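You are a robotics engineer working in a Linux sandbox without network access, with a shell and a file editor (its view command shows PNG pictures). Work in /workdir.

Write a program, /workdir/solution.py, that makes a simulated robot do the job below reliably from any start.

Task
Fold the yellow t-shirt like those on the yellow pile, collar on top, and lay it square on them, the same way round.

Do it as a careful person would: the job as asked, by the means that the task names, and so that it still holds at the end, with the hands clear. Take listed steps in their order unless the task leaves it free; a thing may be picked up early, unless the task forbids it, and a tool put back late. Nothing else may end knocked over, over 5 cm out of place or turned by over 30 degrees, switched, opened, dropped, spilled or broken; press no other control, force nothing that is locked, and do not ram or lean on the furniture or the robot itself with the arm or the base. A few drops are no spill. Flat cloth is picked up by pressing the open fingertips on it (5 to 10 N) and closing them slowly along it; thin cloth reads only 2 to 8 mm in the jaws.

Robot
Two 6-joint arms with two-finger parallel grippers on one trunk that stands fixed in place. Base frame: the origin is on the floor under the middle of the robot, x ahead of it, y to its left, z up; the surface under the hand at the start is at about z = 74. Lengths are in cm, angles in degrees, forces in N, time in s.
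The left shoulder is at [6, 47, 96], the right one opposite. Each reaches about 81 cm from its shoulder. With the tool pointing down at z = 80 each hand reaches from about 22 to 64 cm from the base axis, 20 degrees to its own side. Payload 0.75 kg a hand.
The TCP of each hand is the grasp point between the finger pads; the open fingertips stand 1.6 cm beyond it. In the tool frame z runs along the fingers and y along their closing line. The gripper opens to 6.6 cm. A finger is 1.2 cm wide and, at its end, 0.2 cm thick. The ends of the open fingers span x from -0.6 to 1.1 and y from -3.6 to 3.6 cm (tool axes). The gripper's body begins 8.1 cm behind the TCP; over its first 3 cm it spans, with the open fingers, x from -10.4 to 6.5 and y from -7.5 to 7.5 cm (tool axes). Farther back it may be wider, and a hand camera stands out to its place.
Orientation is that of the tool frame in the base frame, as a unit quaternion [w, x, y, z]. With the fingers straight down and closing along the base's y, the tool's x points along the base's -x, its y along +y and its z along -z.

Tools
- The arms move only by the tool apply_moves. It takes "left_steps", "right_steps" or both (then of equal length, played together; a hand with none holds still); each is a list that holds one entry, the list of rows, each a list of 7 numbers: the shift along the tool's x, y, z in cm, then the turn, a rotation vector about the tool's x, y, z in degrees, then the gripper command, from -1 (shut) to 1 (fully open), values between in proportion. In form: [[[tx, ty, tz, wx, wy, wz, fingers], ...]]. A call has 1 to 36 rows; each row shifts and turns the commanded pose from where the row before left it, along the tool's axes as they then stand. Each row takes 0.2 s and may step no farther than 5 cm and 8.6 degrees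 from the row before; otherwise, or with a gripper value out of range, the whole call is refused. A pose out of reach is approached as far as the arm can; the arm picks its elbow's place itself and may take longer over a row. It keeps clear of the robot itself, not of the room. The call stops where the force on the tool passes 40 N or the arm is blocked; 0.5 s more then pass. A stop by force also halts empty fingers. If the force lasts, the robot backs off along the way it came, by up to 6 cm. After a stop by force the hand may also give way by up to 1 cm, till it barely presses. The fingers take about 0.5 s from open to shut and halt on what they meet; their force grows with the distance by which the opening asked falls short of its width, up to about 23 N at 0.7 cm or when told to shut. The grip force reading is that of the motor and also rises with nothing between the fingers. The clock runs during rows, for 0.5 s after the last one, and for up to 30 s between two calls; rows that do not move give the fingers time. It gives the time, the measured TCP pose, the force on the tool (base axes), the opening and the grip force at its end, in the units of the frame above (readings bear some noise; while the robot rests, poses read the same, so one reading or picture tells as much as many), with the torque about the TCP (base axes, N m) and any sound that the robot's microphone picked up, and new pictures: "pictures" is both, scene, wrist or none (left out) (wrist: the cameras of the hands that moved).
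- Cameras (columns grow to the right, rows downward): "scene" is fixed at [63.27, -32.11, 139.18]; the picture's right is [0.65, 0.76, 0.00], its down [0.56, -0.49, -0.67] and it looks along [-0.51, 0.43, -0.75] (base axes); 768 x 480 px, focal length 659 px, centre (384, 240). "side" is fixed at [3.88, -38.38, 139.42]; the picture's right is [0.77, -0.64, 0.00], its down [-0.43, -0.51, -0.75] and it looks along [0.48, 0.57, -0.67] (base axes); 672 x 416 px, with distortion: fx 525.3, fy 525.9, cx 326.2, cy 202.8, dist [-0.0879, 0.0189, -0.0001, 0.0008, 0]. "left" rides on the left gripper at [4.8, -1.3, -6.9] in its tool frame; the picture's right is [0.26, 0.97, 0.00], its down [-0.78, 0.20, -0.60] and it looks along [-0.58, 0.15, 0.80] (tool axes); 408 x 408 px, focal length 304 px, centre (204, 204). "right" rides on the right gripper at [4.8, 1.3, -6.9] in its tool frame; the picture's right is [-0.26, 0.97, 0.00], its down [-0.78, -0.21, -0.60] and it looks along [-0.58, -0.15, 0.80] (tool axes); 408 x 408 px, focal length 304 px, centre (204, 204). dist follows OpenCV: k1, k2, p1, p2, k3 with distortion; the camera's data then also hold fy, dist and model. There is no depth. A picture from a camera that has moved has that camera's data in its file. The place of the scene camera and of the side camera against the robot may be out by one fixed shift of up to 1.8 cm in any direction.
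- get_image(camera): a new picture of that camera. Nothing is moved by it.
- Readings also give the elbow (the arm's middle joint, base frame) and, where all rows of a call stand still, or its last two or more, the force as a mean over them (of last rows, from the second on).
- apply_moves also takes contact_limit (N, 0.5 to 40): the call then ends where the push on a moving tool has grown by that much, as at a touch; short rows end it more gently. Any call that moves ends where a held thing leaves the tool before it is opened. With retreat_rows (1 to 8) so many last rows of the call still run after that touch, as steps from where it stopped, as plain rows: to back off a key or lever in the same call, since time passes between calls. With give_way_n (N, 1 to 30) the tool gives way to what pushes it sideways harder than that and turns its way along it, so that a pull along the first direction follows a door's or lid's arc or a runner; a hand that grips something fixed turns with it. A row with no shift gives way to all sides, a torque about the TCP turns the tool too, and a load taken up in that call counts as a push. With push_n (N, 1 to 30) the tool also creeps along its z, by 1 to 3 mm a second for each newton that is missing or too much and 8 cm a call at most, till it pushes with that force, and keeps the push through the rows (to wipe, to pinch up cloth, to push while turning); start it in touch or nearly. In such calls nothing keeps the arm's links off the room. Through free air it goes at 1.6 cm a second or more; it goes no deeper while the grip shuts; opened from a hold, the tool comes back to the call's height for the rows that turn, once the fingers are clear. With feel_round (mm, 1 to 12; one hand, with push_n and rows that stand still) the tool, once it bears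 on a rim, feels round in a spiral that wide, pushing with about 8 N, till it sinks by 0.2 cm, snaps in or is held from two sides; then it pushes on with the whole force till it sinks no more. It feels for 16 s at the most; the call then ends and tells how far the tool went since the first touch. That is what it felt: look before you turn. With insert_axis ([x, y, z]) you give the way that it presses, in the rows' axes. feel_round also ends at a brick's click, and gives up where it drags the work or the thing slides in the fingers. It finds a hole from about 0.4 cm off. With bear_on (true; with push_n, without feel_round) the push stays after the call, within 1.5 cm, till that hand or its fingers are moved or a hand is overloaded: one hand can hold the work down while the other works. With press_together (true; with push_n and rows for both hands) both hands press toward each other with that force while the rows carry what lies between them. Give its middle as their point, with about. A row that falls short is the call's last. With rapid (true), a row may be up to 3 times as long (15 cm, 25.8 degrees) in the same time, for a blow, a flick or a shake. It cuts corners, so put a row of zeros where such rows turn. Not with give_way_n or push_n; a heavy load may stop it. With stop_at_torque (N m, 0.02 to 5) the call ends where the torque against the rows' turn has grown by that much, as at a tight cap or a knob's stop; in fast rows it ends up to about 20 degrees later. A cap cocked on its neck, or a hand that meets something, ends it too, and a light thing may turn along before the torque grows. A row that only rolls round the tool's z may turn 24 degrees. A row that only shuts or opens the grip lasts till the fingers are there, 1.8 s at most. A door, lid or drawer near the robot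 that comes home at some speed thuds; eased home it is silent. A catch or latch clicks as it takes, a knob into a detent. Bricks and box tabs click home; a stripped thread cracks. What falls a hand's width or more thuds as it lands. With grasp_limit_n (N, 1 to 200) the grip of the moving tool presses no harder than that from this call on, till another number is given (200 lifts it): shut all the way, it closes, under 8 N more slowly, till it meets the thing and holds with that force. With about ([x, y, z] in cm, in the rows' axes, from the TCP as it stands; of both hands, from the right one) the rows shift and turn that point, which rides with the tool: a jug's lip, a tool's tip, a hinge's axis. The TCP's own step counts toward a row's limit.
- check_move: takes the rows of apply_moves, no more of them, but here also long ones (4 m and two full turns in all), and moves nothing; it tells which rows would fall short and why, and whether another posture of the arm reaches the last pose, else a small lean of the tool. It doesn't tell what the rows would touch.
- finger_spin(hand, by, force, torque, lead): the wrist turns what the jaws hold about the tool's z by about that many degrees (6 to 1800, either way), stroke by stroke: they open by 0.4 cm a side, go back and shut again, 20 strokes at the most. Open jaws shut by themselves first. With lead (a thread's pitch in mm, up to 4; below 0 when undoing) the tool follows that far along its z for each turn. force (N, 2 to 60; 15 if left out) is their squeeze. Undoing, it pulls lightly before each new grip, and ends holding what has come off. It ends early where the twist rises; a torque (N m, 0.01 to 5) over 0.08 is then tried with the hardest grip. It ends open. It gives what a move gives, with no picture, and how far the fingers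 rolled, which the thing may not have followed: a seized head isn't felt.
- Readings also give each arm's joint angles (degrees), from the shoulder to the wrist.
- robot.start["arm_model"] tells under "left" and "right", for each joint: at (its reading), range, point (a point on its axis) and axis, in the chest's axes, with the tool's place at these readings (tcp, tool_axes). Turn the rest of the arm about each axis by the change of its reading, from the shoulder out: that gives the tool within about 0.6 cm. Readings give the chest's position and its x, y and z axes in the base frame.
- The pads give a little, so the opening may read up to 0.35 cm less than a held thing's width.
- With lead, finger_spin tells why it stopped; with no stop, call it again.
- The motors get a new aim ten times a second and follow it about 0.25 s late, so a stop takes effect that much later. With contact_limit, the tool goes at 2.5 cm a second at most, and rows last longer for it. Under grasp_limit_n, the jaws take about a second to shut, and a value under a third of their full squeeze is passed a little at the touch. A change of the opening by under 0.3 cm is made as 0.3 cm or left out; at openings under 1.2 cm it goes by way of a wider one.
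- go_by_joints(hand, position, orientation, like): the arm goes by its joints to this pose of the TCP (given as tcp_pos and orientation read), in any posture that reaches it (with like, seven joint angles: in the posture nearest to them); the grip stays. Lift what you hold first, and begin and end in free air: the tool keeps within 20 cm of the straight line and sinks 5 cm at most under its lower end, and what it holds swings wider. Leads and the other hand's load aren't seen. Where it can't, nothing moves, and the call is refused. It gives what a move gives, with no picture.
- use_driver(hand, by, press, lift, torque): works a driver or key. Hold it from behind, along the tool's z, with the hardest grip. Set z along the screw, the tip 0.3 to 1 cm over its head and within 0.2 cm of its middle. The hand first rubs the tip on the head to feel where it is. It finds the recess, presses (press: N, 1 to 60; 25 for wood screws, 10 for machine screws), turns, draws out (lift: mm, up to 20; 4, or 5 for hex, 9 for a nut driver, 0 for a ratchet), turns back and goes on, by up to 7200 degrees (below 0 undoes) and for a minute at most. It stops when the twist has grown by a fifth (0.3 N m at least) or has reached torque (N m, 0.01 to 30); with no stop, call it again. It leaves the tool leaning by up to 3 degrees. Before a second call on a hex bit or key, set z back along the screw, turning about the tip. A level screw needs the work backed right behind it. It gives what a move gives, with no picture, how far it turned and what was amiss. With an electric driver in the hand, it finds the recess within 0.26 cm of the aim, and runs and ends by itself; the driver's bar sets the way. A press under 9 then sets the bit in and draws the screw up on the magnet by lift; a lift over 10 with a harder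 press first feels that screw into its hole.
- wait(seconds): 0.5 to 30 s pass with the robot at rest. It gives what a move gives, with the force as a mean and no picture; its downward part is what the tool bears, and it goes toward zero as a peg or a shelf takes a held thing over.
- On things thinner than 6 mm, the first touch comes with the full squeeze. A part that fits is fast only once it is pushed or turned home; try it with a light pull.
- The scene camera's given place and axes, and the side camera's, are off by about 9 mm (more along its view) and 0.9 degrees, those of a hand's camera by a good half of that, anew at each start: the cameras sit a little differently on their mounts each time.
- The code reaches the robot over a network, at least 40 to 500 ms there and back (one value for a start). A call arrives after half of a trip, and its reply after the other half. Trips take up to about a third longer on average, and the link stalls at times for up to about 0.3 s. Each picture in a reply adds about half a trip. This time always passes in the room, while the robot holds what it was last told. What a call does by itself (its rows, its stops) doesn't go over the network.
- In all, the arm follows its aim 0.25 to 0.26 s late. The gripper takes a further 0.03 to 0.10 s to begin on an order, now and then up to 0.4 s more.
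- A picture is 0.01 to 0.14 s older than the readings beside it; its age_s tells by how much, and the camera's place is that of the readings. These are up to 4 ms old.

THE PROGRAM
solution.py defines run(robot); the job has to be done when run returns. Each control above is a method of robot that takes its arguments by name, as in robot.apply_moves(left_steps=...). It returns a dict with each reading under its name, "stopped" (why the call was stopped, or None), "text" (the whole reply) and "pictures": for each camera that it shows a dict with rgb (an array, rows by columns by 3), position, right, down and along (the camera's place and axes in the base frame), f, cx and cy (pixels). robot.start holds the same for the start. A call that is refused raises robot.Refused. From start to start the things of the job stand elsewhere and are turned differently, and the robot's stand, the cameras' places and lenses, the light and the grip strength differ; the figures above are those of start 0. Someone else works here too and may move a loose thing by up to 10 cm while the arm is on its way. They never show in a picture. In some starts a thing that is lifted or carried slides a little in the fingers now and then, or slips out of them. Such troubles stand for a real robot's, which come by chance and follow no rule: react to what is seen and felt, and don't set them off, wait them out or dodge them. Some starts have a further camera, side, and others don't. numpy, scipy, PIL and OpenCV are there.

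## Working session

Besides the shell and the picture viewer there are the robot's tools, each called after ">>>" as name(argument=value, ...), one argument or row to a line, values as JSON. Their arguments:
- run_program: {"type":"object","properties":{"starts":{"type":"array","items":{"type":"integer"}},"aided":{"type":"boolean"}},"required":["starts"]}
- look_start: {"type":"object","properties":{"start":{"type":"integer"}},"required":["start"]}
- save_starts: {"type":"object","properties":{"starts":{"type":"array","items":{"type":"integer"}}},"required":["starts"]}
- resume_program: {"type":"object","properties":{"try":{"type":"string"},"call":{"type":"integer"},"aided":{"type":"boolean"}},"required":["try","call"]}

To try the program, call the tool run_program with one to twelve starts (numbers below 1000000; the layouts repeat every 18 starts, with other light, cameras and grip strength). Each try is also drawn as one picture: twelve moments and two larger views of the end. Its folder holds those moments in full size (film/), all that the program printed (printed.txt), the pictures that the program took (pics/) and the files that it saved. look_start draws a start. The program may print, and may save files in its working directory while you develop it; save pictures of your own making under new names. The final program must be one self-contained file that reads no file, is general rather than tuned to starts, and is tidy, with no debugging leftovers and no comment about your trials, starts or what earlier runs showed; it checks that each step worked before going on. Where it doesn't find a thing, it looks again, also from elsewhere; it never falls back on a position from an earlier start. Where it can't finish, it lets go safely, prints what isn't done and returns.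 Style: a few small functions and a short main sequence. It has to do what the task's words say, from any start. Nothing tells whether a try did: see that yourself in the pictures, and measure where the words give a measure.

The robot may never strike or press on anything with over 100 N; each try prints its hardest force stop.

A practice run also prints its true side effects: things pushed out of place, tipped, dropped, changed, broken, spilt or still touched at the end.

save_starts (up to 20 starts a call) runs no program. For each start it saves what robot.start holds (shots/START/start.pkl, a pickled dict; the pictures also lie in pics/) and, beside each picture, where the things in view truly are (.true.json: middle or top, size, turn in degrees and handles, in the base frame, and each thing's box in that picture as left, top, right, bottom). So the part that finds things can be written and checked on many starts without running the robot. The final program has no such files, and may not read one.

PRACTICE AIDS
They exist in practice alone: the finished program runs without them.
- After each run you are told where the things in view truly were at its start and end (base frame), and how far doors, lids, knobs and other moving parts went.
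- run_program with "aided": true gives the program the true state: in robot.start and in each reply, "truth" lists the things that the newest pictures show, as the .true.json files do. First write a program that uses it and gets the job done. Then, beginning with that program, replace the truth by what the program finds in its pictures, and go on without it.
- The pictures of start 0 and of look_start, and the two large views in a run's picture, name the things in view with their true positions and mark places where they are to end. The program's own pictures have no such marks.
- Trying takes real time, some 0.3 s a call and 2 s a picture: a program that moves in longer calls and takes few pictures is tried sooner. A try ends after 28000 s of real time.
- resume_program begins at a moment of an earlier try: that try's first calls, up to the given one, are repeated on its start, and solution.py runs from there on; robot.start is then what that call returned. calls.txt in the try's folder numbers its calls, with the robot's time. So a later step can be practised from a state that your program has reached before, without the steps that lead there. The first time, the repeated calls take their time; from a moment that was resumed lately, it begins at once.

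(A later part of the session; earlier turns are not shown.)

View /workdir/dev/m0.png

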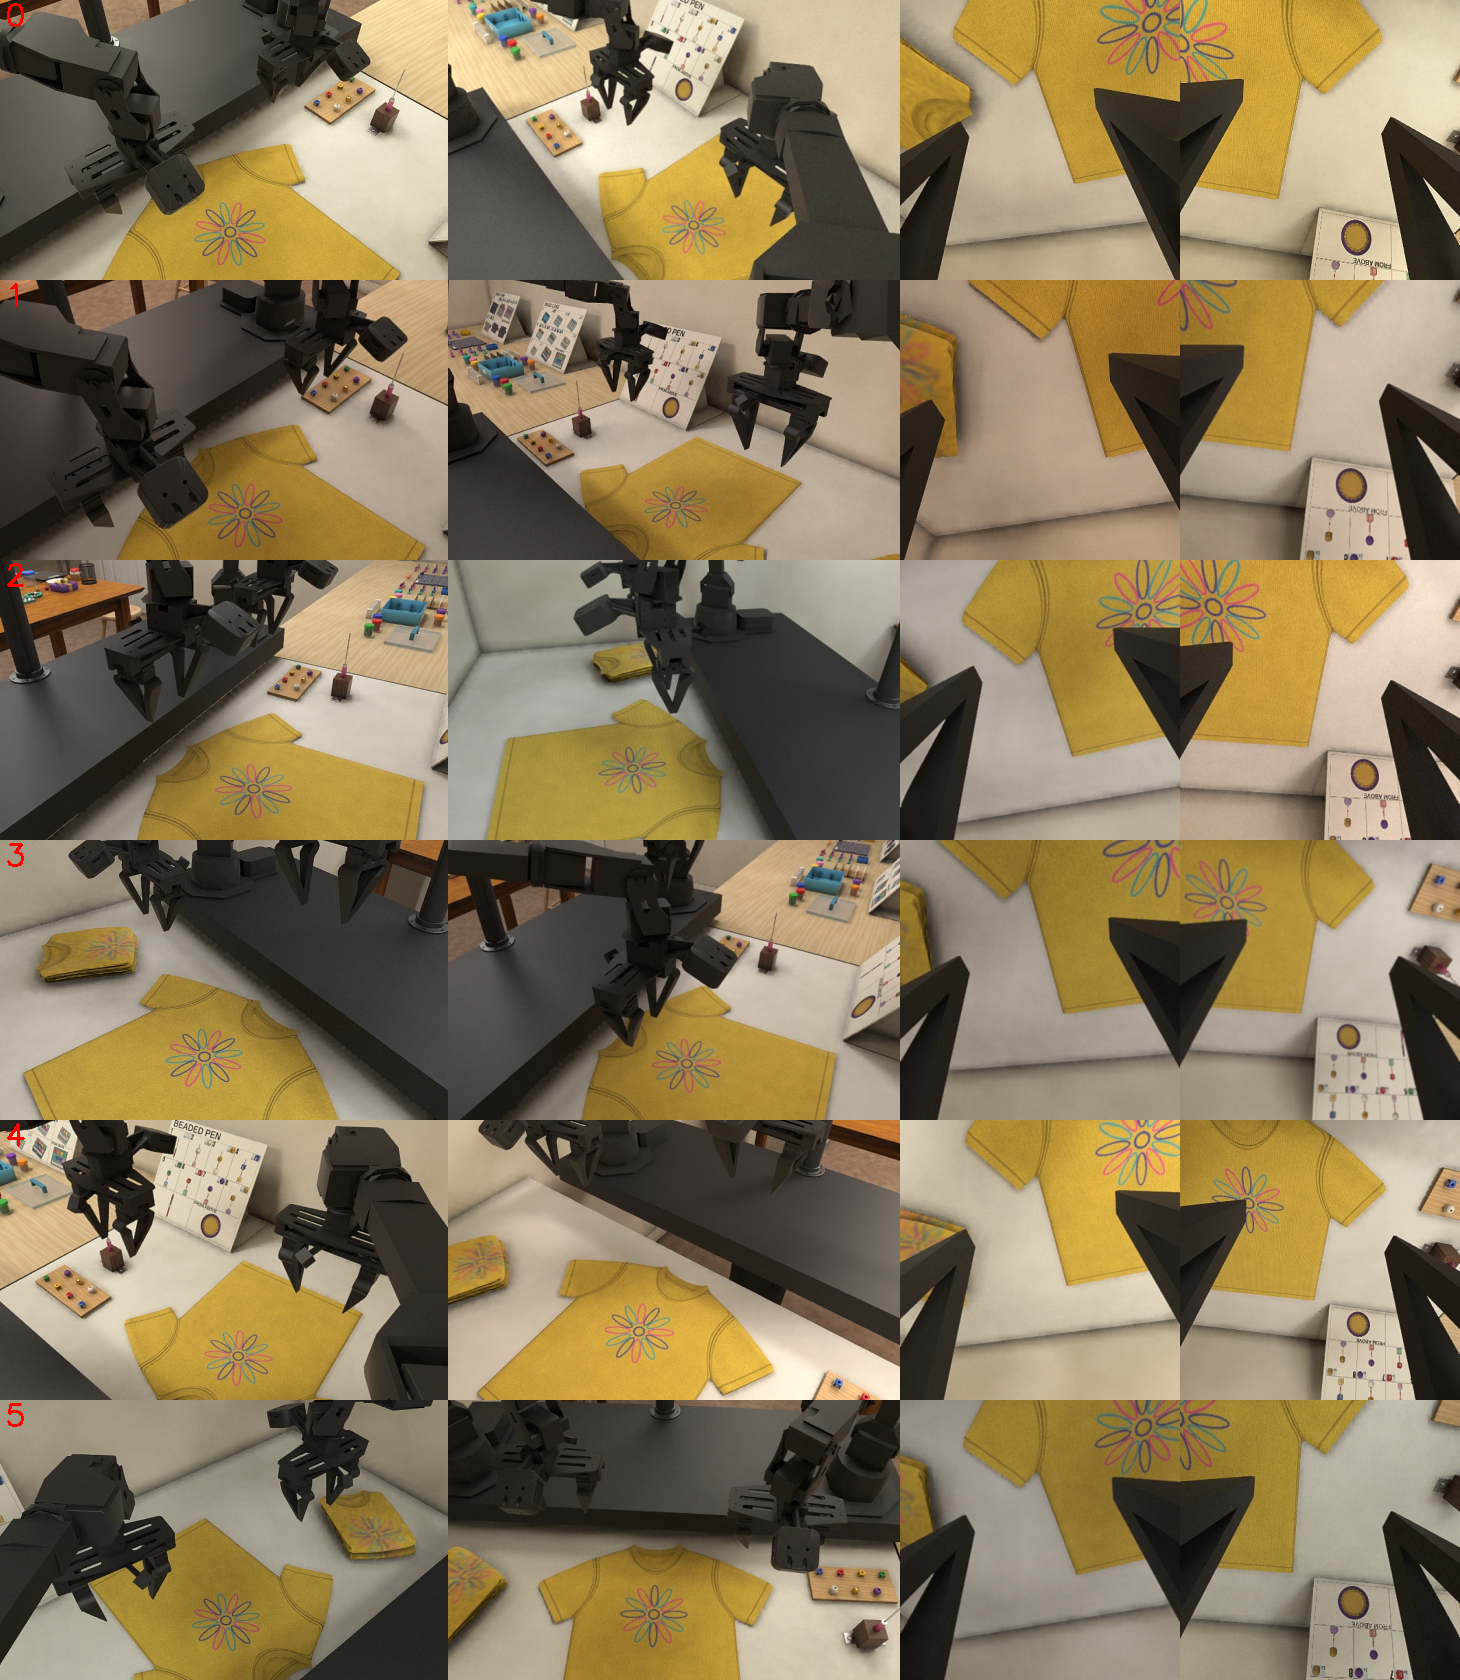

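View /workdir/dev/m1.png

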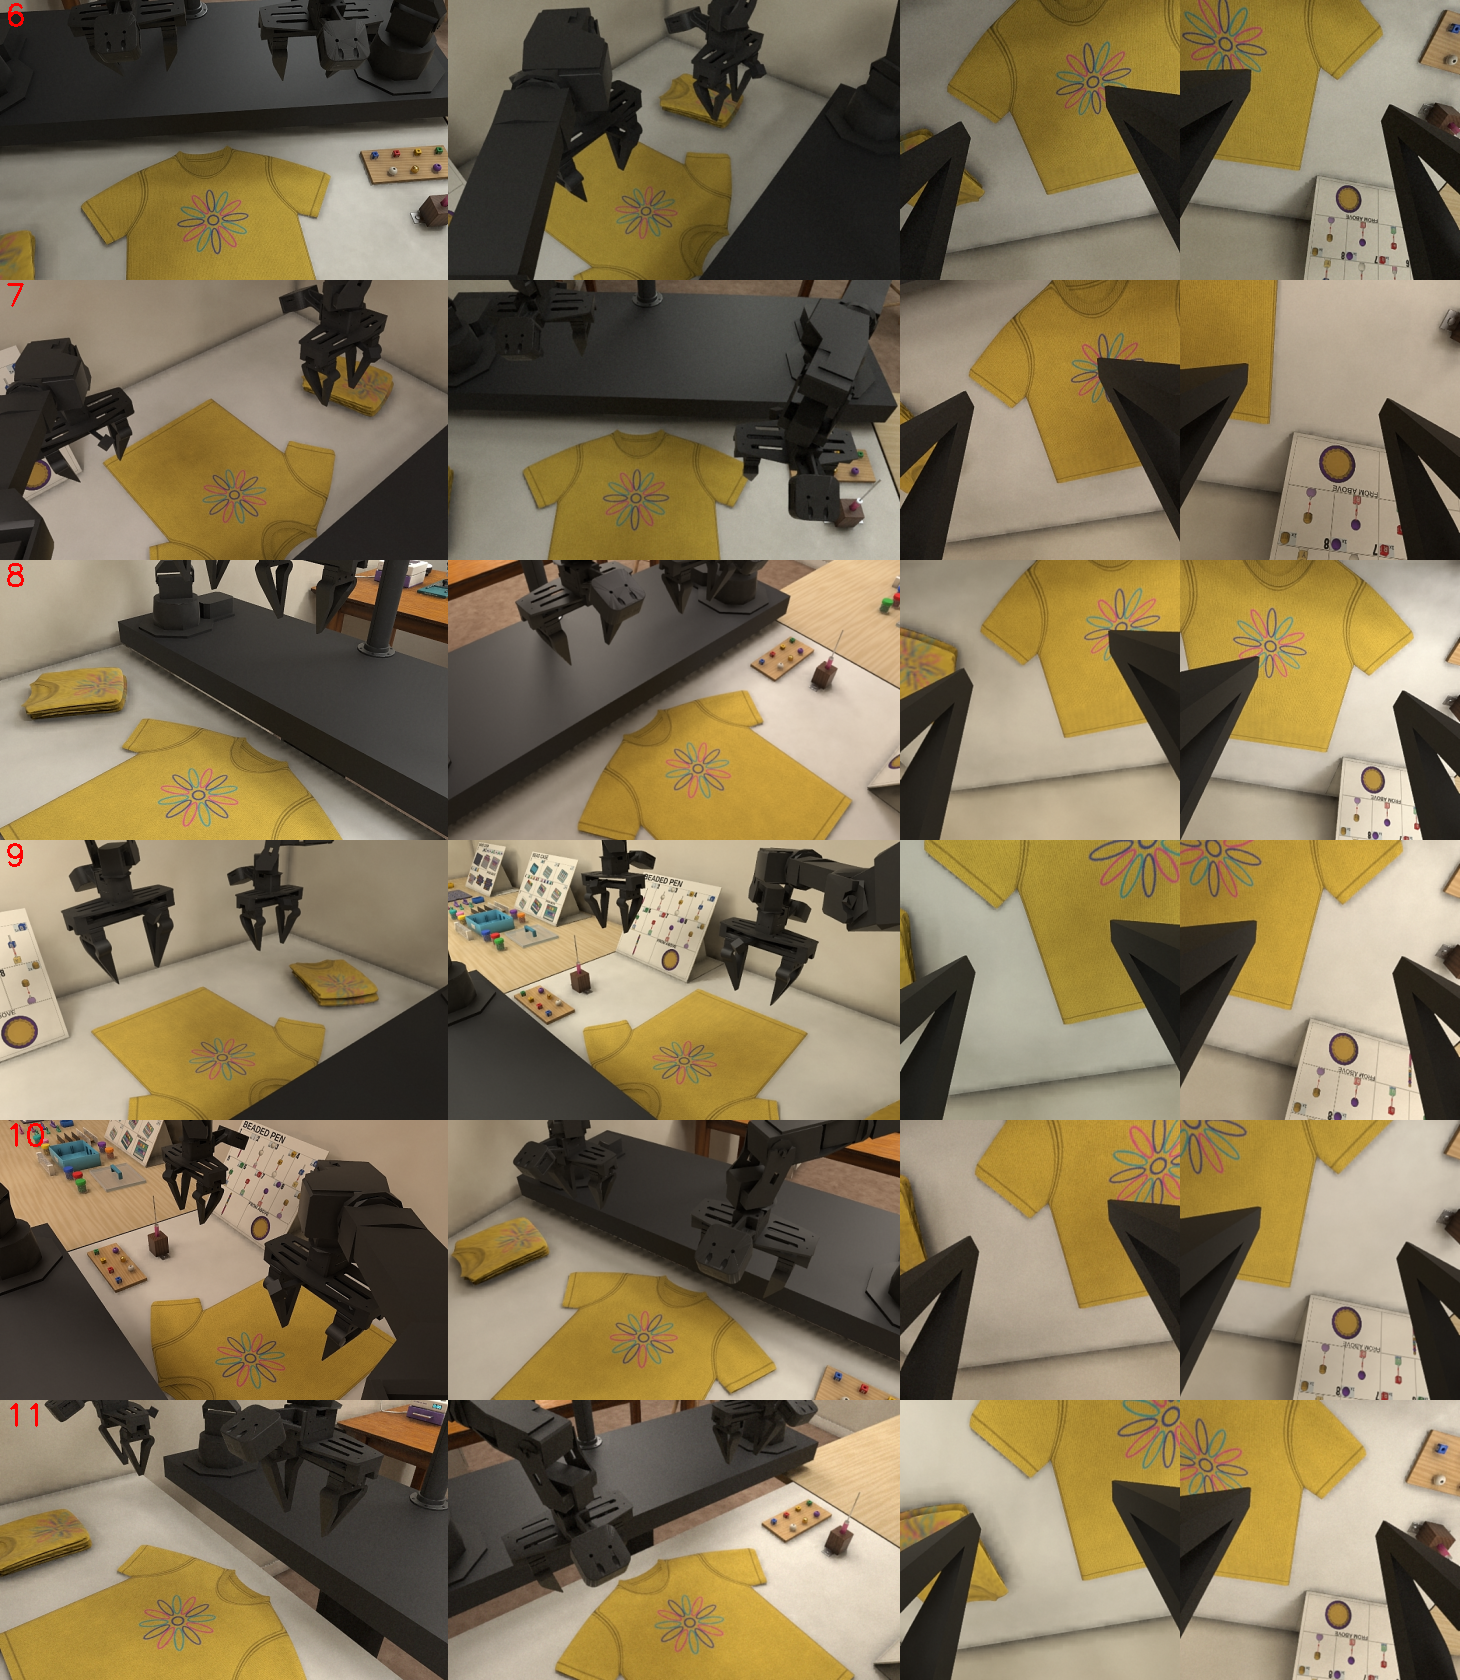

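View /workdir/dev/m2.png

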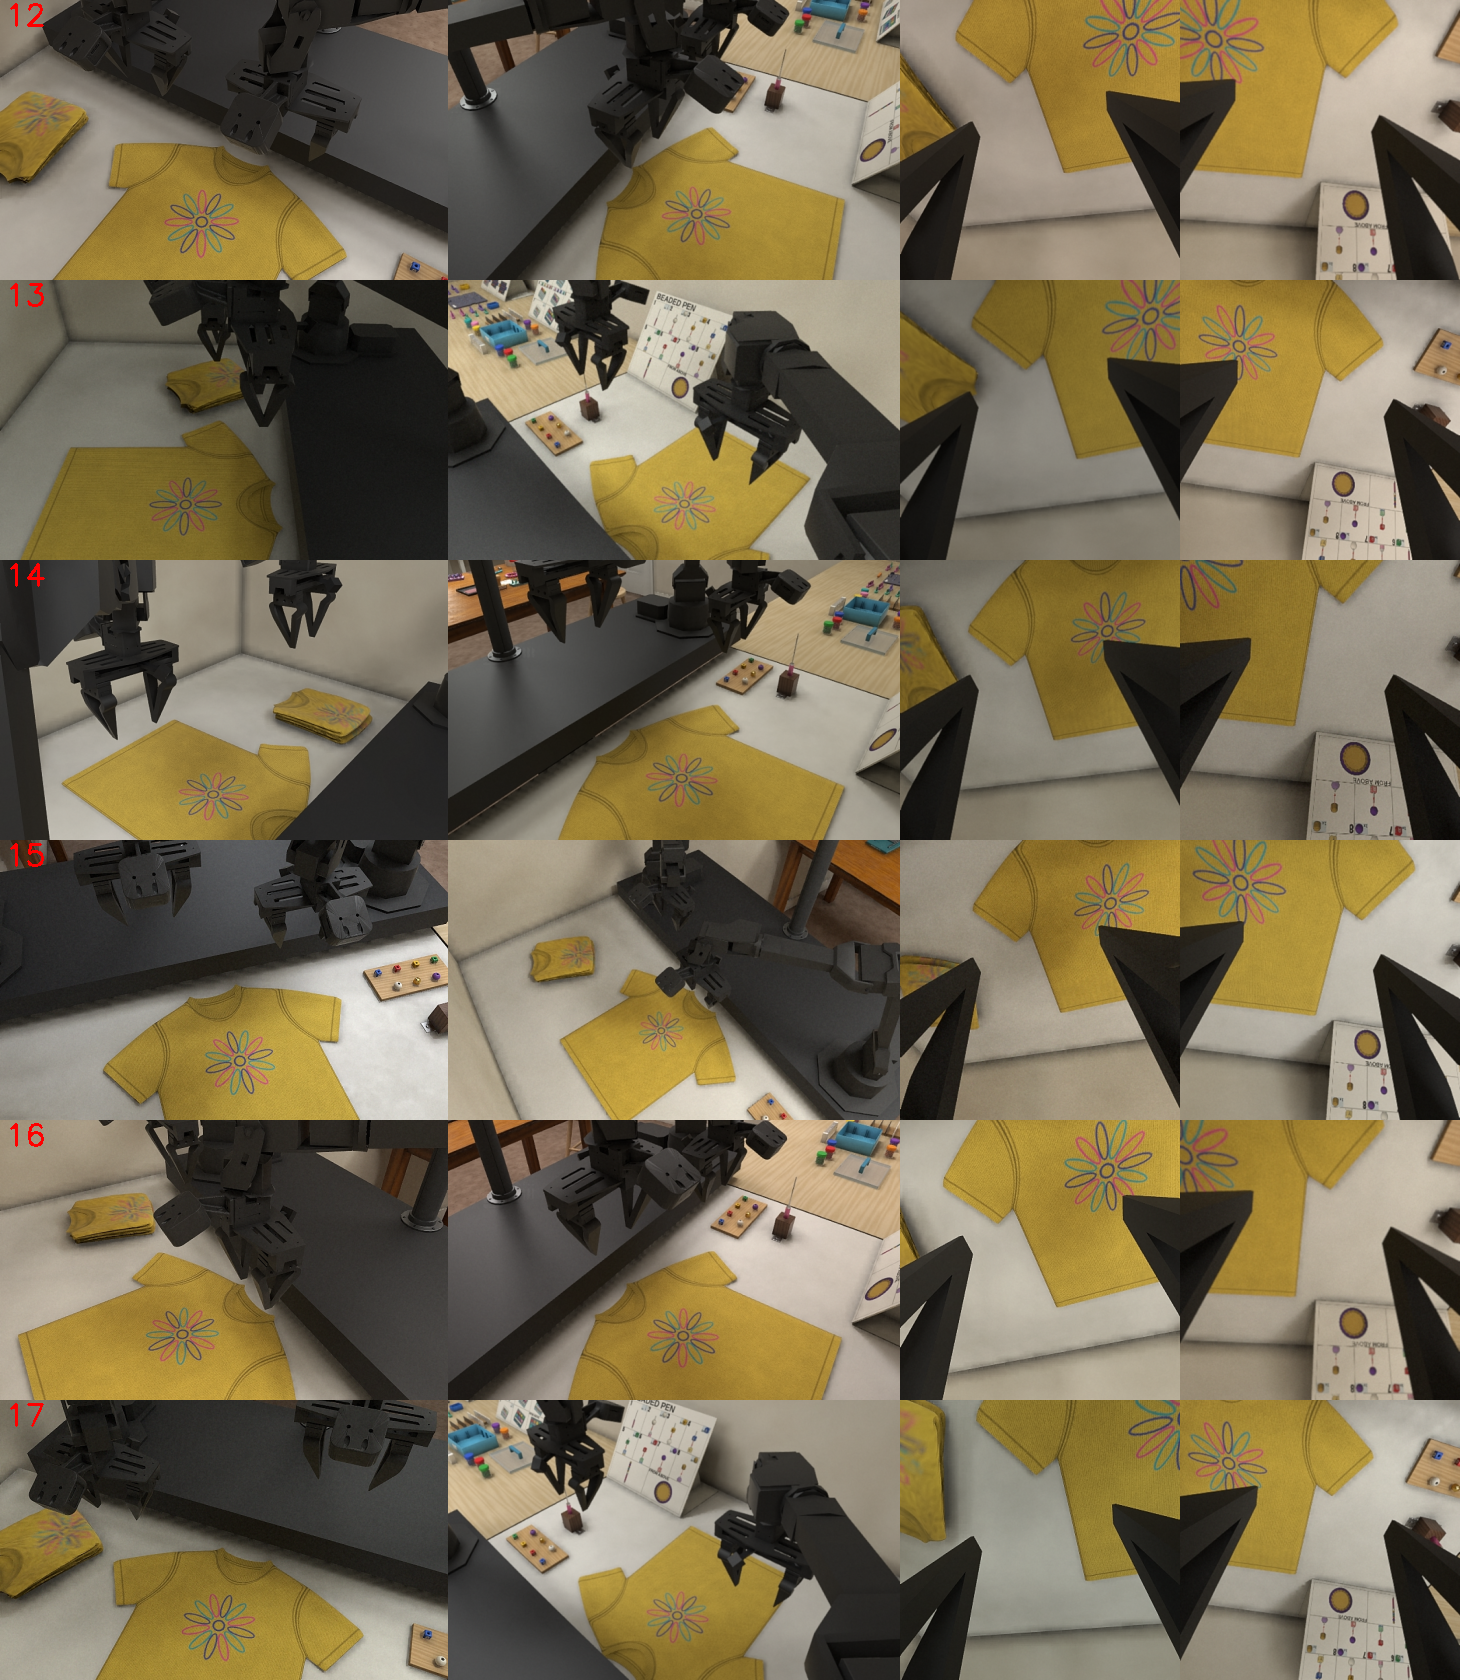

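```bash
cd /workdir; cat > dev/ortho.py <<'E'
import pickle,cv2,numpy as np,json,glob,sys
def project(p,P):
    d=np.asarray(P,float)-p['position']
    z=d@p['along']; x=d@p['right']/z; y=d@p['down']/z
    if 'dist' in p and p['dist'] is not None:
        k1,k2,p1,p2,k3=p['dist']; r=x*x+y*y; g=1+k1*r+k2*r*r+k3*r**3
        x,y=x*g+2*p1*x*y+p2*(r+2*x*x), y*g+p1*(r+2*y*y)+2*p2*x*y
    return np.stack([p['cx']+p['f']*x,p['cy']+p.get('fy',p['f'])*y],-1),z
def ortho(p,z=74.2,s=4,xr=(5,95),yr=(-75,60)):
    X,Y=np.meshgrid(np.arange(xr[1],xr[0],-1/s),np.arange(yr[1],yr[0],-1/s),indexing='ij')
    uv,d=project(p,np.stack([X,Y,np.full_like(X,z)],-1)); uv[d<1]=-9
    return cv2.remap(np.ascontiguousarray(p['rgb']),uv[...,0].astype('f'),uv[...,1].astype('f'),cv2.INTER_LINEAR)
def truth(s):
    T={}
    for f in glob.glob(f'shots/{s}/pics/*.true.json'):
        for t in json.load(open(f))['things']: T[(t['name'],tuple(t['centre']))]=t
    return list(T.values())
if __name__=='__main__':
    rows=[]
    for s in map(int,sys.argv[1:]):
        d=pickle.load(open(f'shots/{s}/start.pkl','rb')); ims=[]
        for c in ['scene','side','left','right']:
            im=ortho(d['pictures'][c],s=3)
            px=lambda P:(int((60-P[1])*3),int((95-P[0])*3))
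            for t in truth(s):
                if 'corners' in t:
                    for P in t['corners']+[t['neck']]: cv2.circle(im,px(P),2,(255,0,0),-1)
            ims.append(im)
        rows.append(np.hstack(ims))
    cv2.imwrite('dev/o.png',np.vstack(rows)[:,:,::-1])
E
python3 dev/ortho.py 1 4 5 9 15
python3 - <<'E'
import pickle,cv2,numpy as np
for s in range(18):
    d=pickle.load(open(f'/workdir/shots/{s}/start.pkl','rb'))
    print(s,[(c,p['rgb'].shape[:2],p['f'],p['position'].tolist(),'dist' in p) for c,p in d['pictures'].items() if c in('scene','side')],[ (p['rgb'].shape[:2],p['f'],'dist' in p) for c,p in d['pictures'].items() if c in('left','right')])
a=pickle.load(open('/workdir/shots/5/start.pkl','rb'))['pictures']['scene']['rgb']
b=pickle.load(open('/workdir/shots/3/start.pkl','rb'))['pictures']['scene']['rgb']
h,w=a.shape[:2]
a=cv2.resize(a[int(h*.28):int(h*.62),int(w*.68):int(w*.96)],(700,530),interpolation=cv2.INTER_CUBIC)
h,w=b.shape[:2]
b=cv2.resize(b[int(h*.24):int(h*.58),int(w*.05):int(w*.33)],(700,530),interpolation=cv2.INTER_CUBIC)
cv2.imwrite('/workdir/dev/z.png',np.hstack([a,b])[:,:,::-1])
E
```

```text
0 [('scene', (480, 768), 659.4, [63.27, -32.11, 139.18], False), ('side', (416, 672), 525.3, [3.88, -38.38, 139.42], True)] [((408, 408), 303.6, False), ((408, 408), 303.6, False)]
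1 [('scene', (480, 768), 659.4, [65.64, -29.22, 135.3], False), ('side', (416, 672), 525.3, [-4.49, -41.75, 124.79], True)] [((408, 408), 303.6, False), ((408, 408), 303.6, False)]
2 [('scene', (480, 768), 659.4, [60.65, -45.68, 122.91], False), ('side', (416, 672), 525.3, [40.82, 54.13, 123.62], True)] [((408, 408), 303.6, False), ((408, 408), 303.6, False)]
3 [('scene', (480, 768), 659.4, [59.19, 38.16, 129.09], False), ('side', (416, 672), 525.3, [57.78, -46.91, 129.23], True)] [((408, 408), 303.6, False), ((408, 408), 303.6, False)]
4 [('scene', (480, 768), 659.4, [1.36, -37.26, 137.96], False), ('side', (416, 672), 525.3, [71.35, 19.67, 134.67], True)] [((408, 408), 303.6, False), ((408, 408), 303.6, False)]
5 [('scene', (480, 768), 659.4, [1.8, 29.31, 142.82], False), ('side', (416, 672), 525.3, [68.03, 6.38, 142.53], True)] [((408, 408), 303.6, False), ((408, 408), 303.6, False)]
6 [('scene', (480, 768), 659.4, [70.24, 1.25, 140.81], False), ('side', (416, 672), 525.3, [4.01, 35.14, 141.1], True)] [((408, 408), 303.6, False), ((408, 408), 303.6, False)]
7 [('scene', (480, 768), 659.4, [3.59, 32.71, 144.51], False), ('side', (416, 672), 525.3, [69.98, 9.53, 142.96], True)] [((408, 408), 303.6, False), ((408, 408), 303.6, False)]
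8 [('scene', (480, 768), 659.4, [65.93, 41.5, 122.83], False), ('side', (416, 672), 525.3, [62.85, -28.74, 138.4], True)] [((408, 408), 303.6, False), ((408, 408), 303.6, False)]
9 [('scene', (480, 768), 659.4, [-10.41, 39.55, 125.45], False), ('side', (416, 672), 525.3, [-5.38, -36.69, 125.39], True)] [((408, 408), 303.6, False), ((408, 408), 303.6, False)]
10 [('scene', (480, 768), 659.4, [2.96, -36.64, 133.69], False), ('side', (416, 672), 525.3, [70.13, 28.38, 133.45], True)] [((408, 408), 303.6, False), ((408, 408), 303.6, False)]
11 [('scene', (480, 768), 659.4, [66.13, 36.15, 124.52], False), ('side', (416, 672), 525.3, [73.93, -35.42, 133.76], True)] [((408, 408), 303.6, False), ((408, 408), 303.6, False)]
12 [('scene', (480, 768), 659.4, [65.25, 22.45, 140.29], False), ('side', (416, 672), 525.3, [53.63, -38.55, 134.38], True)] [((408, 408), 303.6, False), ((408, 408), 303.6, False)]
13 [('scene', (480, 768), 659.4, [27.46, 48.39, 132.46], False), ('side', (416, 672), 525.3, [-0.9, -34.59, 135.46], True)] [((408, 408), 303.6, False), ((408, 408), 303.6, False)]
14 [('scene', (480, 768), 659.4, [-4.47, 45.77, 125.39], False), ('side', (416, 672), 525.3, [64.6, -37.27, 125.04], True)] [((408, 408), 303.6, False), ((408, 408), 303.6, False)]
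15 [('scene', (480, 768), 659.4, [66.54, -8.39, 142.57], False), ('side', (416, 672), 525.3, [66.03, 48.01, 170.66], True)] [((408, 408), 303.6, False), ((408, 408), 303.6, False)]
16 [('scene', (480, 768), 659.4, [55.22, 42.61, 131.49], False), ('side', (416, 672), 525.3, [60.02, -39.8, 131.35], True)] [((408, 408), 303.6, False), ((408, 408), 303.6, False)]
17 [('scene', (480, 768), 659.4, [68.53, 11.33, 139.81], False), ('side', (416, 672), 525.3, [0.83, -34.23, 140.13], True)] [((408, 408), 303.6, False), ((408, 408), 303.6, False)]
```

View /workdir/dev/o.png

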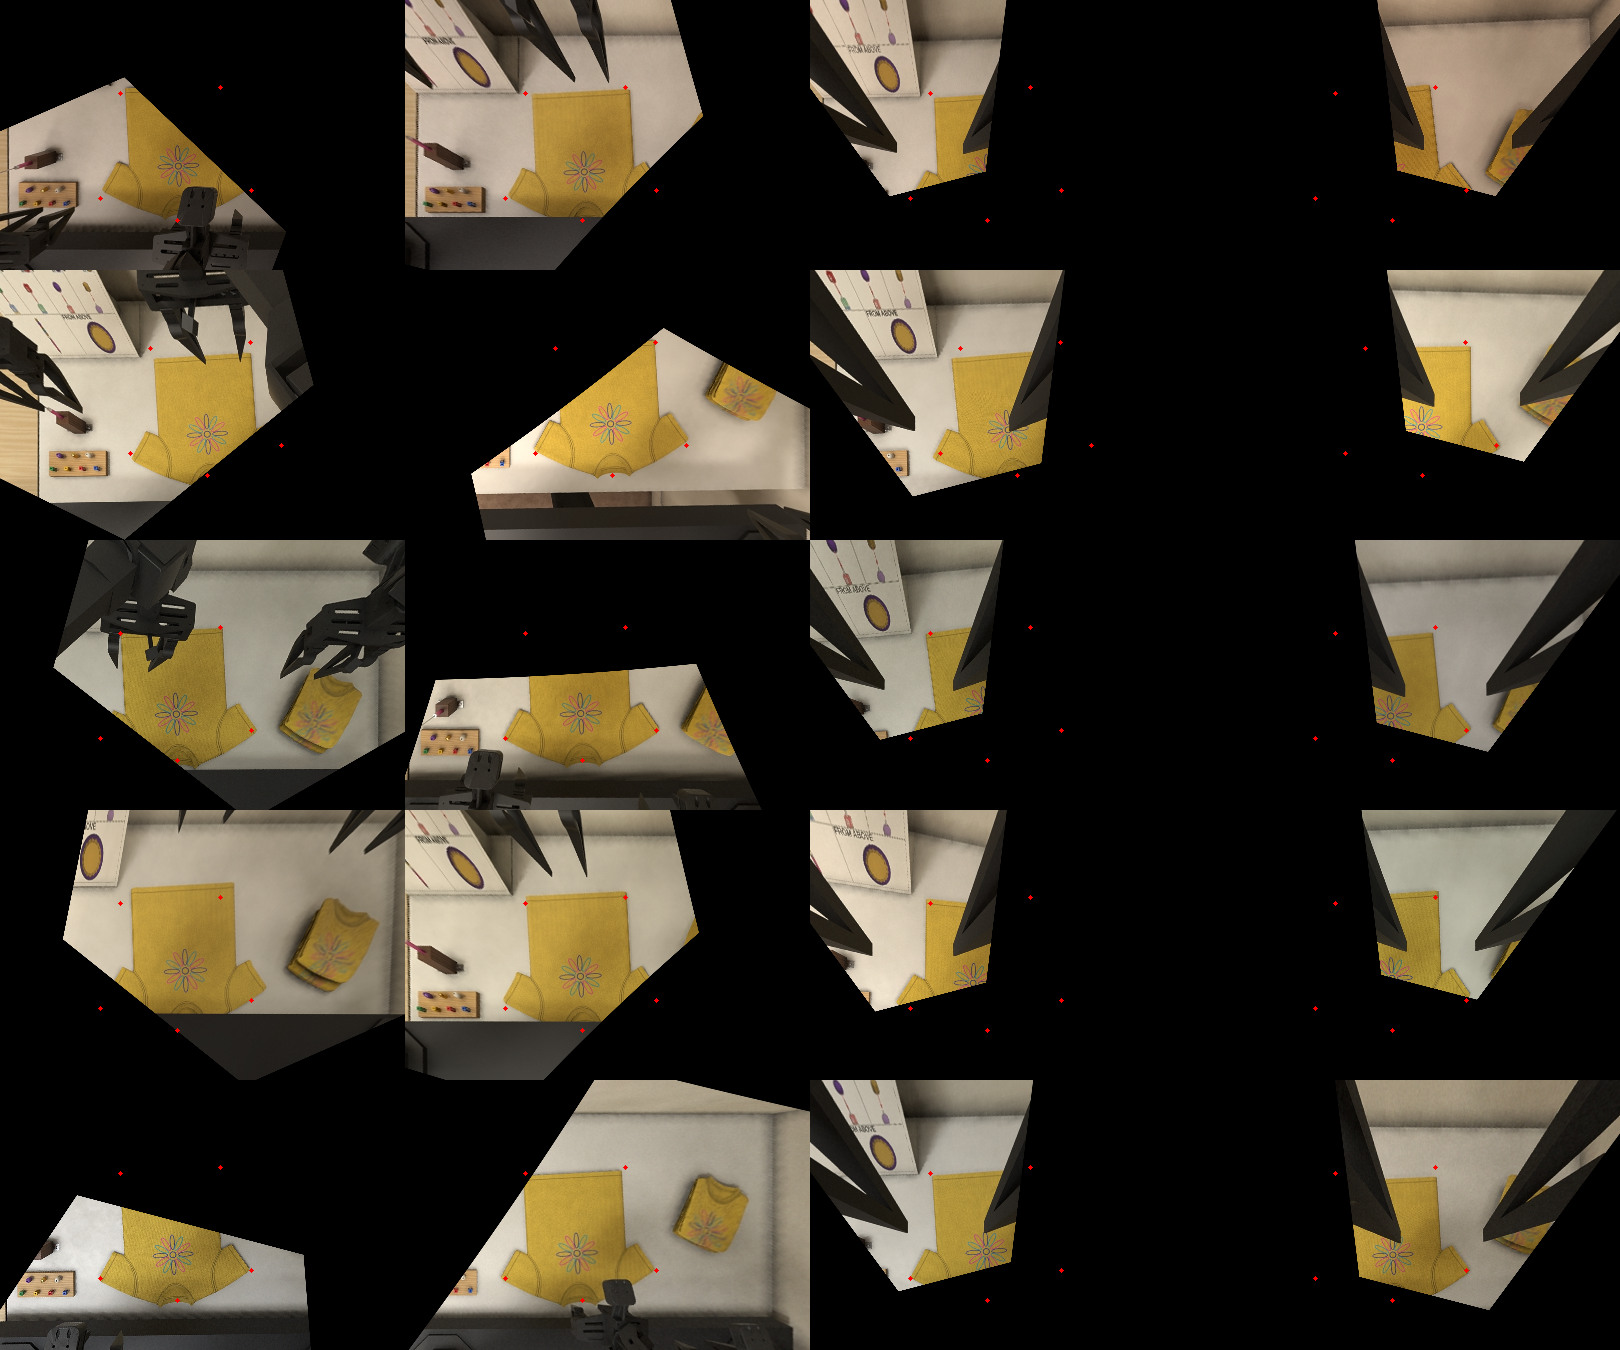

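View /workdir/dev/z.png

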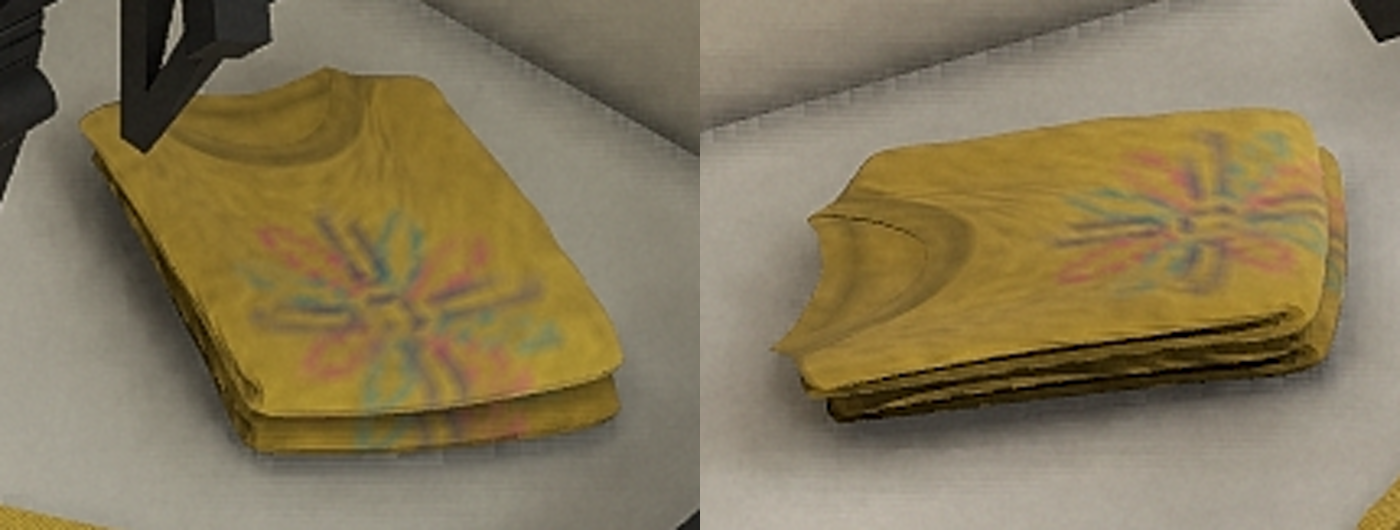

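```bash
cd /workdir; cat > dev/lib0.py <<'E'
import time, pickle
import numpy as np, cv2
from scipy.spatial.transform import Rotation as Rot, Slerp
np.set_printoptions(precision=2, suppress=True, linewidth=170)
HANDS=('left','right')
DOWN=Rot.from_matrix([[-1,0,0],[0,1,0],[0,0,-1]])
def rot(axis,deg):
    a=np.array(axis,float); return Rot.from_rotvec(a/np.linalg.norm(a)*np.radians(deg))
def tool(yaw=0,lean=0,toward=0):
    """down, turned by yaw about z, fingers leaning by lean toward the direction 'toward'"""
    t=np.radians(toward)
    return rot([np.sin(t),-np.cos(t),0],lean)*rot([0,0,1],yaw)*DOWN
def quat(q): return Rot.from_quat([q[1],q[2],q[3],q[0]])
class Rig:
    def __init__(s,robot):
        s.r=robot; s.last=robot.start; s.n=0; s.log=[]
        s.p={h:s.pos(h) for h in HANDS}; s.R={h:s.ori(h) for h in HANDS}; s.g={h:1.0 if s.last[h+'_grip_width']>3 else -1.0 for h in HANDS}
        s.t0=time.time()
    def pos(s,h): return np.array(s.last[h+'_tcp_pos'],float)
    def ori(s,h): return quat(s.last[h+'_orientation'])
    def show(s,tag,hands):
        s.n+=1
        for h in hands:
            print(f"{s.n:3d} {tag:10s} t={s.last['time_s']:.1f} {h[0]} cmd",s.p[h],'off',s.pos(h)-s.p[h],'rot',(s.ori(h)*s.R[h].inv()).as_rotvec(degrees=True).round(1),'F',np.array(s.last[h+'_contact_force']),'w',s.last[h+'_grip_width'],s.last[h+'_finger_force'],s.last['stopped'] or '')
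        s.log.append({k:v for k,v in s.last.items() if k!='pictures'}|{'tag':tag,'cmd':{h:(s.p[h].copy(),s.R[h].as_quat()) for h in HANDS}})
        pickle.dump(s.log,open('log.pkl','wb'))
    def rows(s,h,poses):
        out=[]; p,R=s.p[h],s.R[h]
        for q,Q,g in poses:
            out.append([*map(float,R.inv().apply(q-p)),*map(float,(R.inv()*Q).as_rotvec(degrees=True)),float(g)]); p,R=q,Q
        return out
    def play(s,paths,tag='',**kw):
        n=len(next(iter(paths.values())))
        pics=kw.pop('pictures',None)
        for i in range(0,n,36):
            a={h+'_steps':[s.rows(h,P[i:i+36])] for h,P in paths.items()}
            if pics and i+36>=n: a['pictures']=pics
            s.last=s.r.apply_moves(**a,**kw)
            for h,P in paths.items(): s.p[h],s.R[h],s.g[h]=P[i:i+36][-1]
            s.show(tag,paths)
            if s.last['stopped']: break
        return s.last
    def path(s,ways,step=4.,turn=8.,hold=0):
        """ways: {hand:[(p,R,g),...]} None keeps"""
        cur={h:(s.p[h],s.R[h],s.g[h]) for h in ways}; out={h:[] for h in ways}
        for k in range(len(next(iter(ways.values())))):
            nx={}
            for h in ways:
                w=list(ways[h][k])+[None]*3
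                nx[h]=(cur[h][0] if w[0] is None else np.array(w[0],float),cur[h][1] if w[1] is None else w[1],cur[h][2] if w[2] is None else w[2])
            n=max(1,*[int(np.ceil(max(np.linalg.norm(nx[h][0]-cur[h][0])/step,np.degrees((cur[h][1].inv()*nx[h][1]).magnitude())/turn))) for h in ways])
            for h in ways:
                v=(cur[h][1].inv()*nx[h][1]).as_rotvec()
                for i in range(1,n+1):
                    t=i/n; out[h].append((cur[h][0]*(1-t)+nx[h][0]*t,cur[h][1]*Rot.from_rotvec(v*t),cur[h][2]*(1-t)+nx[h][2]*t))
            cur=nx
        for h in ways: out[h]+= [out[h][-1]]*hold
        return out
    def go(s,tag,step=4.,hold=0,left=None,right=None,**kw):
        ways={h:w for h,w in(('left',left),('right',right)) if w}
        return s.play(s.path(ways,step,hold=hold),tag,**kw)
    def grip(s,tag,hands,g,n=6,hold=1,**kw):
        return s.play({h:[(s.p[h],s.R[h],s.g[h]+(g-s.g[h])*min(1,(i+1)/n)) for i in range(n+hold)] for h in hands},tag,**kw)
E
cat > dev/e1.py <<'E'
def run(robot):
    r=Rig(robot)
    for i in range(2): r.go('zero',left=[(None,)],right=[(None,)],hold=1)
    r.go('look',left=[([30,25,105],tool())],right=[([40,-42,98],tool(0,-30,0))],hold=2,pictures='both')
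    print(r.last['text']); print(r.last['truth'][:3])
    r.go('above',right=[([31,-17,82],tool())],hold=2,pictures='wrist')
    r.go('touch',right=[([31,-17,73],)],step=.5,contact_limit=5)
    print(r.last['text'])
    r.p['right']=r.pos('right')
    r.grip('press',['right'],1,n=5,push_n=7,pictures='wrist')
    print(r.last['text'])
    r.grip('pinch',['right'],-1,n=10,push_n=7,pictures='both')
    print(r.last['text'])
    r.p['right']=r.pos('right')
    r.go('lift',right=[([31,-17,86],)],step=2,hold=2,pictures='both')
    r.go('lift',right=[([33,-12,100],)],step=2,hold=2,pictures='both')
    r.go('over',right=[([36,5,92],),([38,12,80],)],step=2,hold=2,pictures='both')
    r.grip('open',['right'],1,n=3)
    r.go('up',right=[([38,10,95],),([30,-30,100],)],hold=2,pictures='both')
    print(r.last['truth'][:3])
E
cat dev/lib0.py dev/e1.py > solution.py
```

```text
(no output)
```

>>> run_program(
  starts=[15],
  aided=true,
)

```text
start 15: the program ran to its end; ended at 33 s after 12 calls; force stops 0; side effects: none; picture: runs/003_start15/film.png
truly, at the start (base frame, cm): yellow t-shirt middle [41.7, 2.0, 74.2], its own corners (two of the hem, then the upper outer ends) [[65.7, -13.4, 74.2], [63.9, 19.8, 74.2], [28.9, 26.6, 74.3], [31.5, -23.8, 74.3]], the middle of its top edge [21.4, 0.9, 74.2], 100% lying open; letter cube middle [26.1, 37.8, 75.6], turned -86.0 degrees; round bead middle [30.5, 40.2, 75.7], turned -74.0 degrees; letter cube middle [26.1, 42.6, 75.6], turned -90.0 degrees; end ball middle [30.5, 45.0, 75.7], turned -90.0 degrees; pin board middle [28.3, 45.0, 74.7], turned -90.0 degrees; letter cube middle [26.1, 47.4, 75.6], turned -94.0 degrees
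truly, at the end (base frame, cm): yellow t-shirt middle [38.8, 0.5, 75.1], its own corners (two of the hem, then the upper outer ends) [[61.4, -10.3, 74.9], [57.6, 9.0, 74.2], [20.0, 10.9, 74.2], [34.8, 0.8, 78.0]], the middle of its top edge [28.5, -4.7, 77.1], 51% lying open; letter cube middle [26.1, 37.8, 75.6], turned -86.0 degrees; round bead middle [30.5, 40.2, 75.7], turned -74.0 degrees; beadable pen middle [40.8, 45.0, 83.0], turned -90.0 degrees; letter cube middle [26.1, 42.6, 75.6], turned -90.0 degrees; end ball middle [30.5, 45.0, 75.7], turned -90.0 degrees; pin board middle [28.3, 45.0, 74.7], turned -90.0 degrees; letter cube middle [26.1, 47.4, 75.6], turned -94.0 degrees; round bead middle [30.5, 49.8, 75.7], turned -82.0 degrees; letter cube middle [26.1, 52.2, 75.6], turned -98.0 degrees
t: [-0.36, 0.13, -0.01]
right_grip_width: 6.6
right_finger_force: 0.0
right_joint angles: [50.3, 29.9, 0.0, 110.5, 0.6, 38.6, 49.9]
right_elbow: [18.9, -31.51, 118.99]
right joints allow a turn about the tool's z of: [120.0, -220.0]
chest position: [-0.0, 0.0, 96.01]
chest axes: [[1.0, 0.0, 0.0001], [0.0, 1.0, 0.0], [-0.0001, 0.0, 1.0]]
  7 pinch      t=20.1 r cmd [ 31.15 -16.53  75.94] off [ 0.2   0.29 -0.01] rot [ 1.4 -0.5 -0.1] F [-1.   0.3  8. ] w 0.39 22.9 
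time_s: 20.1
left_tcp_pos: [30.29, 24.89, 104.71]
left_orientation: [-0.003, -0.002, 1.0, 0.001]
left_contact_force: [0.7, -0.7, 0.3]
left_mean force: [0.65, -0.78, 0.73]
left_moment: [0.08, 0.03, 0.01]
left_grip_width: 6.6
left_finger_force: 0.0
left_joint angles: [42.2, -5.6, 0.0, 99.0, 0.2, 87.0, 42.3]
left_elbow: [8.21, 44.99, 126.39]
right_tcp_pos: [31.35, -16.24, 75.93]
right_orientation: [0.004, 0.001, 1.0, 0.012]
right_contact_force: [-1.0, 0.3, 8.0]
right_mean force: [-1.02, -1.15, 8.41]
right_moment: [-0.02, 0.04, 0.02]
right_grip_width: 0.39
right_finger_force: 22.9
right_joint angles: [50.2, 30.1, 0.0, 110.2, 0.9, 38.3, 49.6]
right_elbow: [18.9, -31.51, 118.99]
right joints allow a turn about the tool's z of: [120.0, -220.0]
chest position: [-0.0, 0.0, 96.01]
chest axes: [[1.0, 0.0, 0.0001], [0.0, 1.0, -0.0001], [-0.0001, 0.0001, 1.0]]
  8 lift       t=22.8 r cmd [ 31. -17.  86.] off [-0.81 -0.73 -1.44] rot [-0.2  0.9  0.1] F [ 1.3 -0.1 -3.8] w 0.39 22.7 
  9 lift       t=25.8 r cmd [ 33. -12. 100.] off [-0.46 -1.1  -1.04] rot [0.3 0.5 0.1] F [-0.6 -2.1 -2.2] w 0.39 23.1 
 10 over       t=28.8 r cmd [38. 12. 80.] off [-2.25 -8.47 11.92] rot [ 0.6 -0.   0.1] F [ 0.1 -2.   0.3] w 0.39 23.5 
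 11 open       t=31.2 r cmd [38. 12. 80.] off [-2.2  -8.5  11.95] rot [ 0.5 -0.3 -0.3] F [ 0.3 -0.7  0.6] w 6.58 0.0 
 12 up         t=32.2 r cmd [ 30. -30. 100.] off [ 5.7  33.3  -8.03] rot [-0.1  0.  -0.3] F [-0.2  0.4 -0.6] w 6.58 0.1 
[{'name': 'yellow t-shirt', 'centre': [38.8, 0.5, 75.1], 'corners': [[57.6, 9.0, 74.2], [20.3, 12.1, 74.3], [25.4, -9.1, 76.7], [55.4, -15.8, 74.7]], 'top_z': 79.3, 'own_corners': [[61.4, -10.3, 74.9], [57.6, 9.0, 74.2], [20.0, 10.9, 74.2], [34.8, 0.8, 78.0]], 'lies_open': 0.51, 'neck': [28.5, -4.7, 77.1]}, {'name': 'letter cube', 'centre': [26.1, 37.8, 75.6], 'size': [1.2, 1.2, 1.2], 'yaw': -86.0, 'tilt': 0, 'foot_top_z': [75.0, 76.2]}, {'name': 'round bead', 'centre': [30.5, 40.2, 75.7], 'size': [1.6, 1.6, 1.5], 'yaw': -74.0, 'tilt': 0, 'foot_top_z': [75.0, 76.5]}]
```

```bash
cd /workdir/runs/003_start15; ls . pics film; cat calls.txt | cut -c1-200; grep -E '^ +[0-9]+ ' printed.txt; sed -n '/4 above/,/6 press/p' printed.txt | grep -v '^left'| head -30
```

```text
.:
calls.txt
film
film.png
log.pkl
pics
printed.txt
solution.py

film:
00_0s.png
01_5s.png
02_5s.png
03_12s.png
04_20s.png
05_23s.png
06_23s.png
07_26s.png
08_29s.png
09_32s.png
10_32s.png
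11_33s.png

pics:
000_left.json
000_left.png
000_right.json
000_right.png
000_scene.json
000_scene.png
000_side.json
000_side.png
003_left.json
003_left.png
003_right.json
003_right.png
003_scene.json
003_scene.png
004_right.json
004_right.png
007_right.json
007_right.png
008_right.json
008_right.png
008_scene.json
008_scene.png
009_right.json
009_right.png
009_scene.json
009_scene.png
010_right.json
010_right.png
010_scene.json
010_scene.png
011_right.json
011_right.png
011_scene.json
011_scene.png
013_right.json
013_right.png
013_scene.json
013_scene.png
1 1.1 s apply_moves
2 2.2 s apply_moves
3 5.4 s apply_moves
4 8.5 s apply_moves
5 12.5 s apply_moves
6 14.4 s apply_moves
7 20.1 s apply_moves
8 22.8 s apply_moves
9 25.8 s apply_moves
10 28.8 s apply_moves
11 31.2 s apply_moves
12 32.2 s apply_moves
  1 zero       t=1.1 l cmd [ 33.04  12.39 101.99] off [0.02 0.01 0.  ] rot [ 0.1 -0.  -0. ] F [-0.6  1.  -1.8] w 6.6 0.0 
  1 zero       t=1.1 r cmd [ 27.2   -9.58 107.31] off [ 0.03 -0.02  0.01] rot [-0.1 -0.   0. ] F [-1.  -1.9 -1.4] w 6.6 0.1 
  2 zero       t=2.2 l cmd [ 33.04  12.39 101.99] off [0.02 0.01 0.01] rot [ 0.1 -0.  -0. ] F [-1.1  1.5 -0.5] w 6.6 0.0 
  2 zero       t=2.2 r cmd [ 27.2   -9.58 107.31] off [ 0.03 -0.01  0.01] rot [-0.1 -0.   0. ] F [-0.3 -1.1 -0.7] w 6.6 0.1 
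  3 look       t=5.4 l cmd [ 30.  25. 105.] off [ 0.34 -0.19 -0.28] rot [0.1 0.3 0.1] F [ 3.1 -2.3  1.7] w 6.6 0.1 
  3 look       t=5.4 r cmd [ 40. -42.  98.] off [-0.12 -0.06 -0.11] rot [ 0.9  0.3 -0.2] F [-2.9 -0.3  0.1] w 6.6 0.2 
  4 above      t=8.5 r cmd [ 31. -17.  82.] off [-0.34  0.    0.22] rot [ 0.6  0.3 -0.2] F [-0.7 -2.1  0.3] w 6.6 0.1 
  5 touch      t=12.5 r cmd [ 31. -17.  73.] off [0.15 0.47 2.94] rot [ 0.9 -0.2 -0.2] F [-0.4 -1.   5.2] w 6.6 0.0 stopped in row 15 (right hand): the force on the tool changed by as much as was asked; the commanded pose now lies on the row's line, as far along as the tool got
  6 press      t=14.4 r cmd [ 31.15 -16.53  75.94] off [0.05 0.04 0.02] rot [ 1.  -0.5 -0.2] F [-2.7 -3.5  9.2] w 6.6 0.0 
  7 pinch      t=20.1 r cmd [ 31.15 -16.53  75.94] off [ 0.2   0.29 -0.01] rot [ 1.4 -0.5 -0.1] F [-1.   0.3  8. ] w 0.39 22.9 
  8 lift       t=22.8 r cmd [ 31. -17.  86.] off [-0.81 -0.73 -1.44] rot [-0.2  0.9  0.1] F [ 1.3 -0.1 -3.8] w 0.39 22.7 
  9 lift       t=25.8 r cmd [ 33. -12. 100.] off [-0.46 -1.1  -1.04] rot [0.3 0.5 0.1] F [-0.6 -2.1 -2.2] w 0.39 23.1 
 10 over       t=28.8 r cmd [38. 12. 80.] off [-2.25 -8.47 11.92] rot [ 0.6 -0.   0.1] F [ 0.1 -2.   0.3] w 0.39 23.5 
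 11 open       t=31.2 r cmd [38. 12. 80.] off [-2.2  -8.5  11.95] rot [ 0.5 -0.3 -0.3] F [ 0.3 -0.7  0.6] w 6.58 0.0 
 12 up         t=32.2 r cmd [ 30. -30. 100.] off [ 5.7  33.3  -8.03] rot [-0.1  0.  -0.3] F [-0.2  0.4 -0.6] w 6.58 0.1 
  4 above      t=8.5 r cmd [ 31. -17.  82.] off [-0.34  0.    0.22] rot [ 0.6  0.3 -0.2] F [-0.7 -2.1  0.3] w 6.6 0.1 
  5 touch      t=12.5 r cmd [ 31. -17.  73.] off [0.15 0.47 2.94] rot [ 0.9 -0.2 -0.2] F [-0.4 -1.   5.2] w 6.6 0.0 stopped in row 15 (right hand): the force on the tool changed by as much as was asked; the commanded pose now lies on the row's line, as far along as the tool got
time_s: 12.5
right_tcp_pos: [31.15, -16.53, 75.94]
right_orientation: [0.002, 0.002, 1.0, 0.008]
right_contact_force: [-0.4, -1.0, 5.2]
right_moment: [-0.15, -0.01, -0.03]
right_grip_width: 6.6
right_finger_force: 0.0
right_joint angles: [50.3, 29.9, 0.0, 110.5, 0.6, 38.8, 49.9]
right_elbow: [18.9, -31.51, 118.99]
right joints allow a turn about the tool's z of: [120.0, -220.0]
chest position: [-0.0, 0.0, 96.01]
chest axes: [[1.0, 0.0, 0.0001], [0.0, 1.0, 0.0], [-0.0001, 0.0, 1.0]]
stopped in row 15 (right hand): the force on the tool changed by as much as was asked; the commanded pose now lies on the row's line, as far along as the tool got
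  6 press      t=14.4 r cmd [ 31.15 -16.53  75.94] off [0.05 0.04 0.02] rot [ 1.  -0.5 -0.2] F [-2.7 -3.5  9.2] w 6.6 0.0 
```

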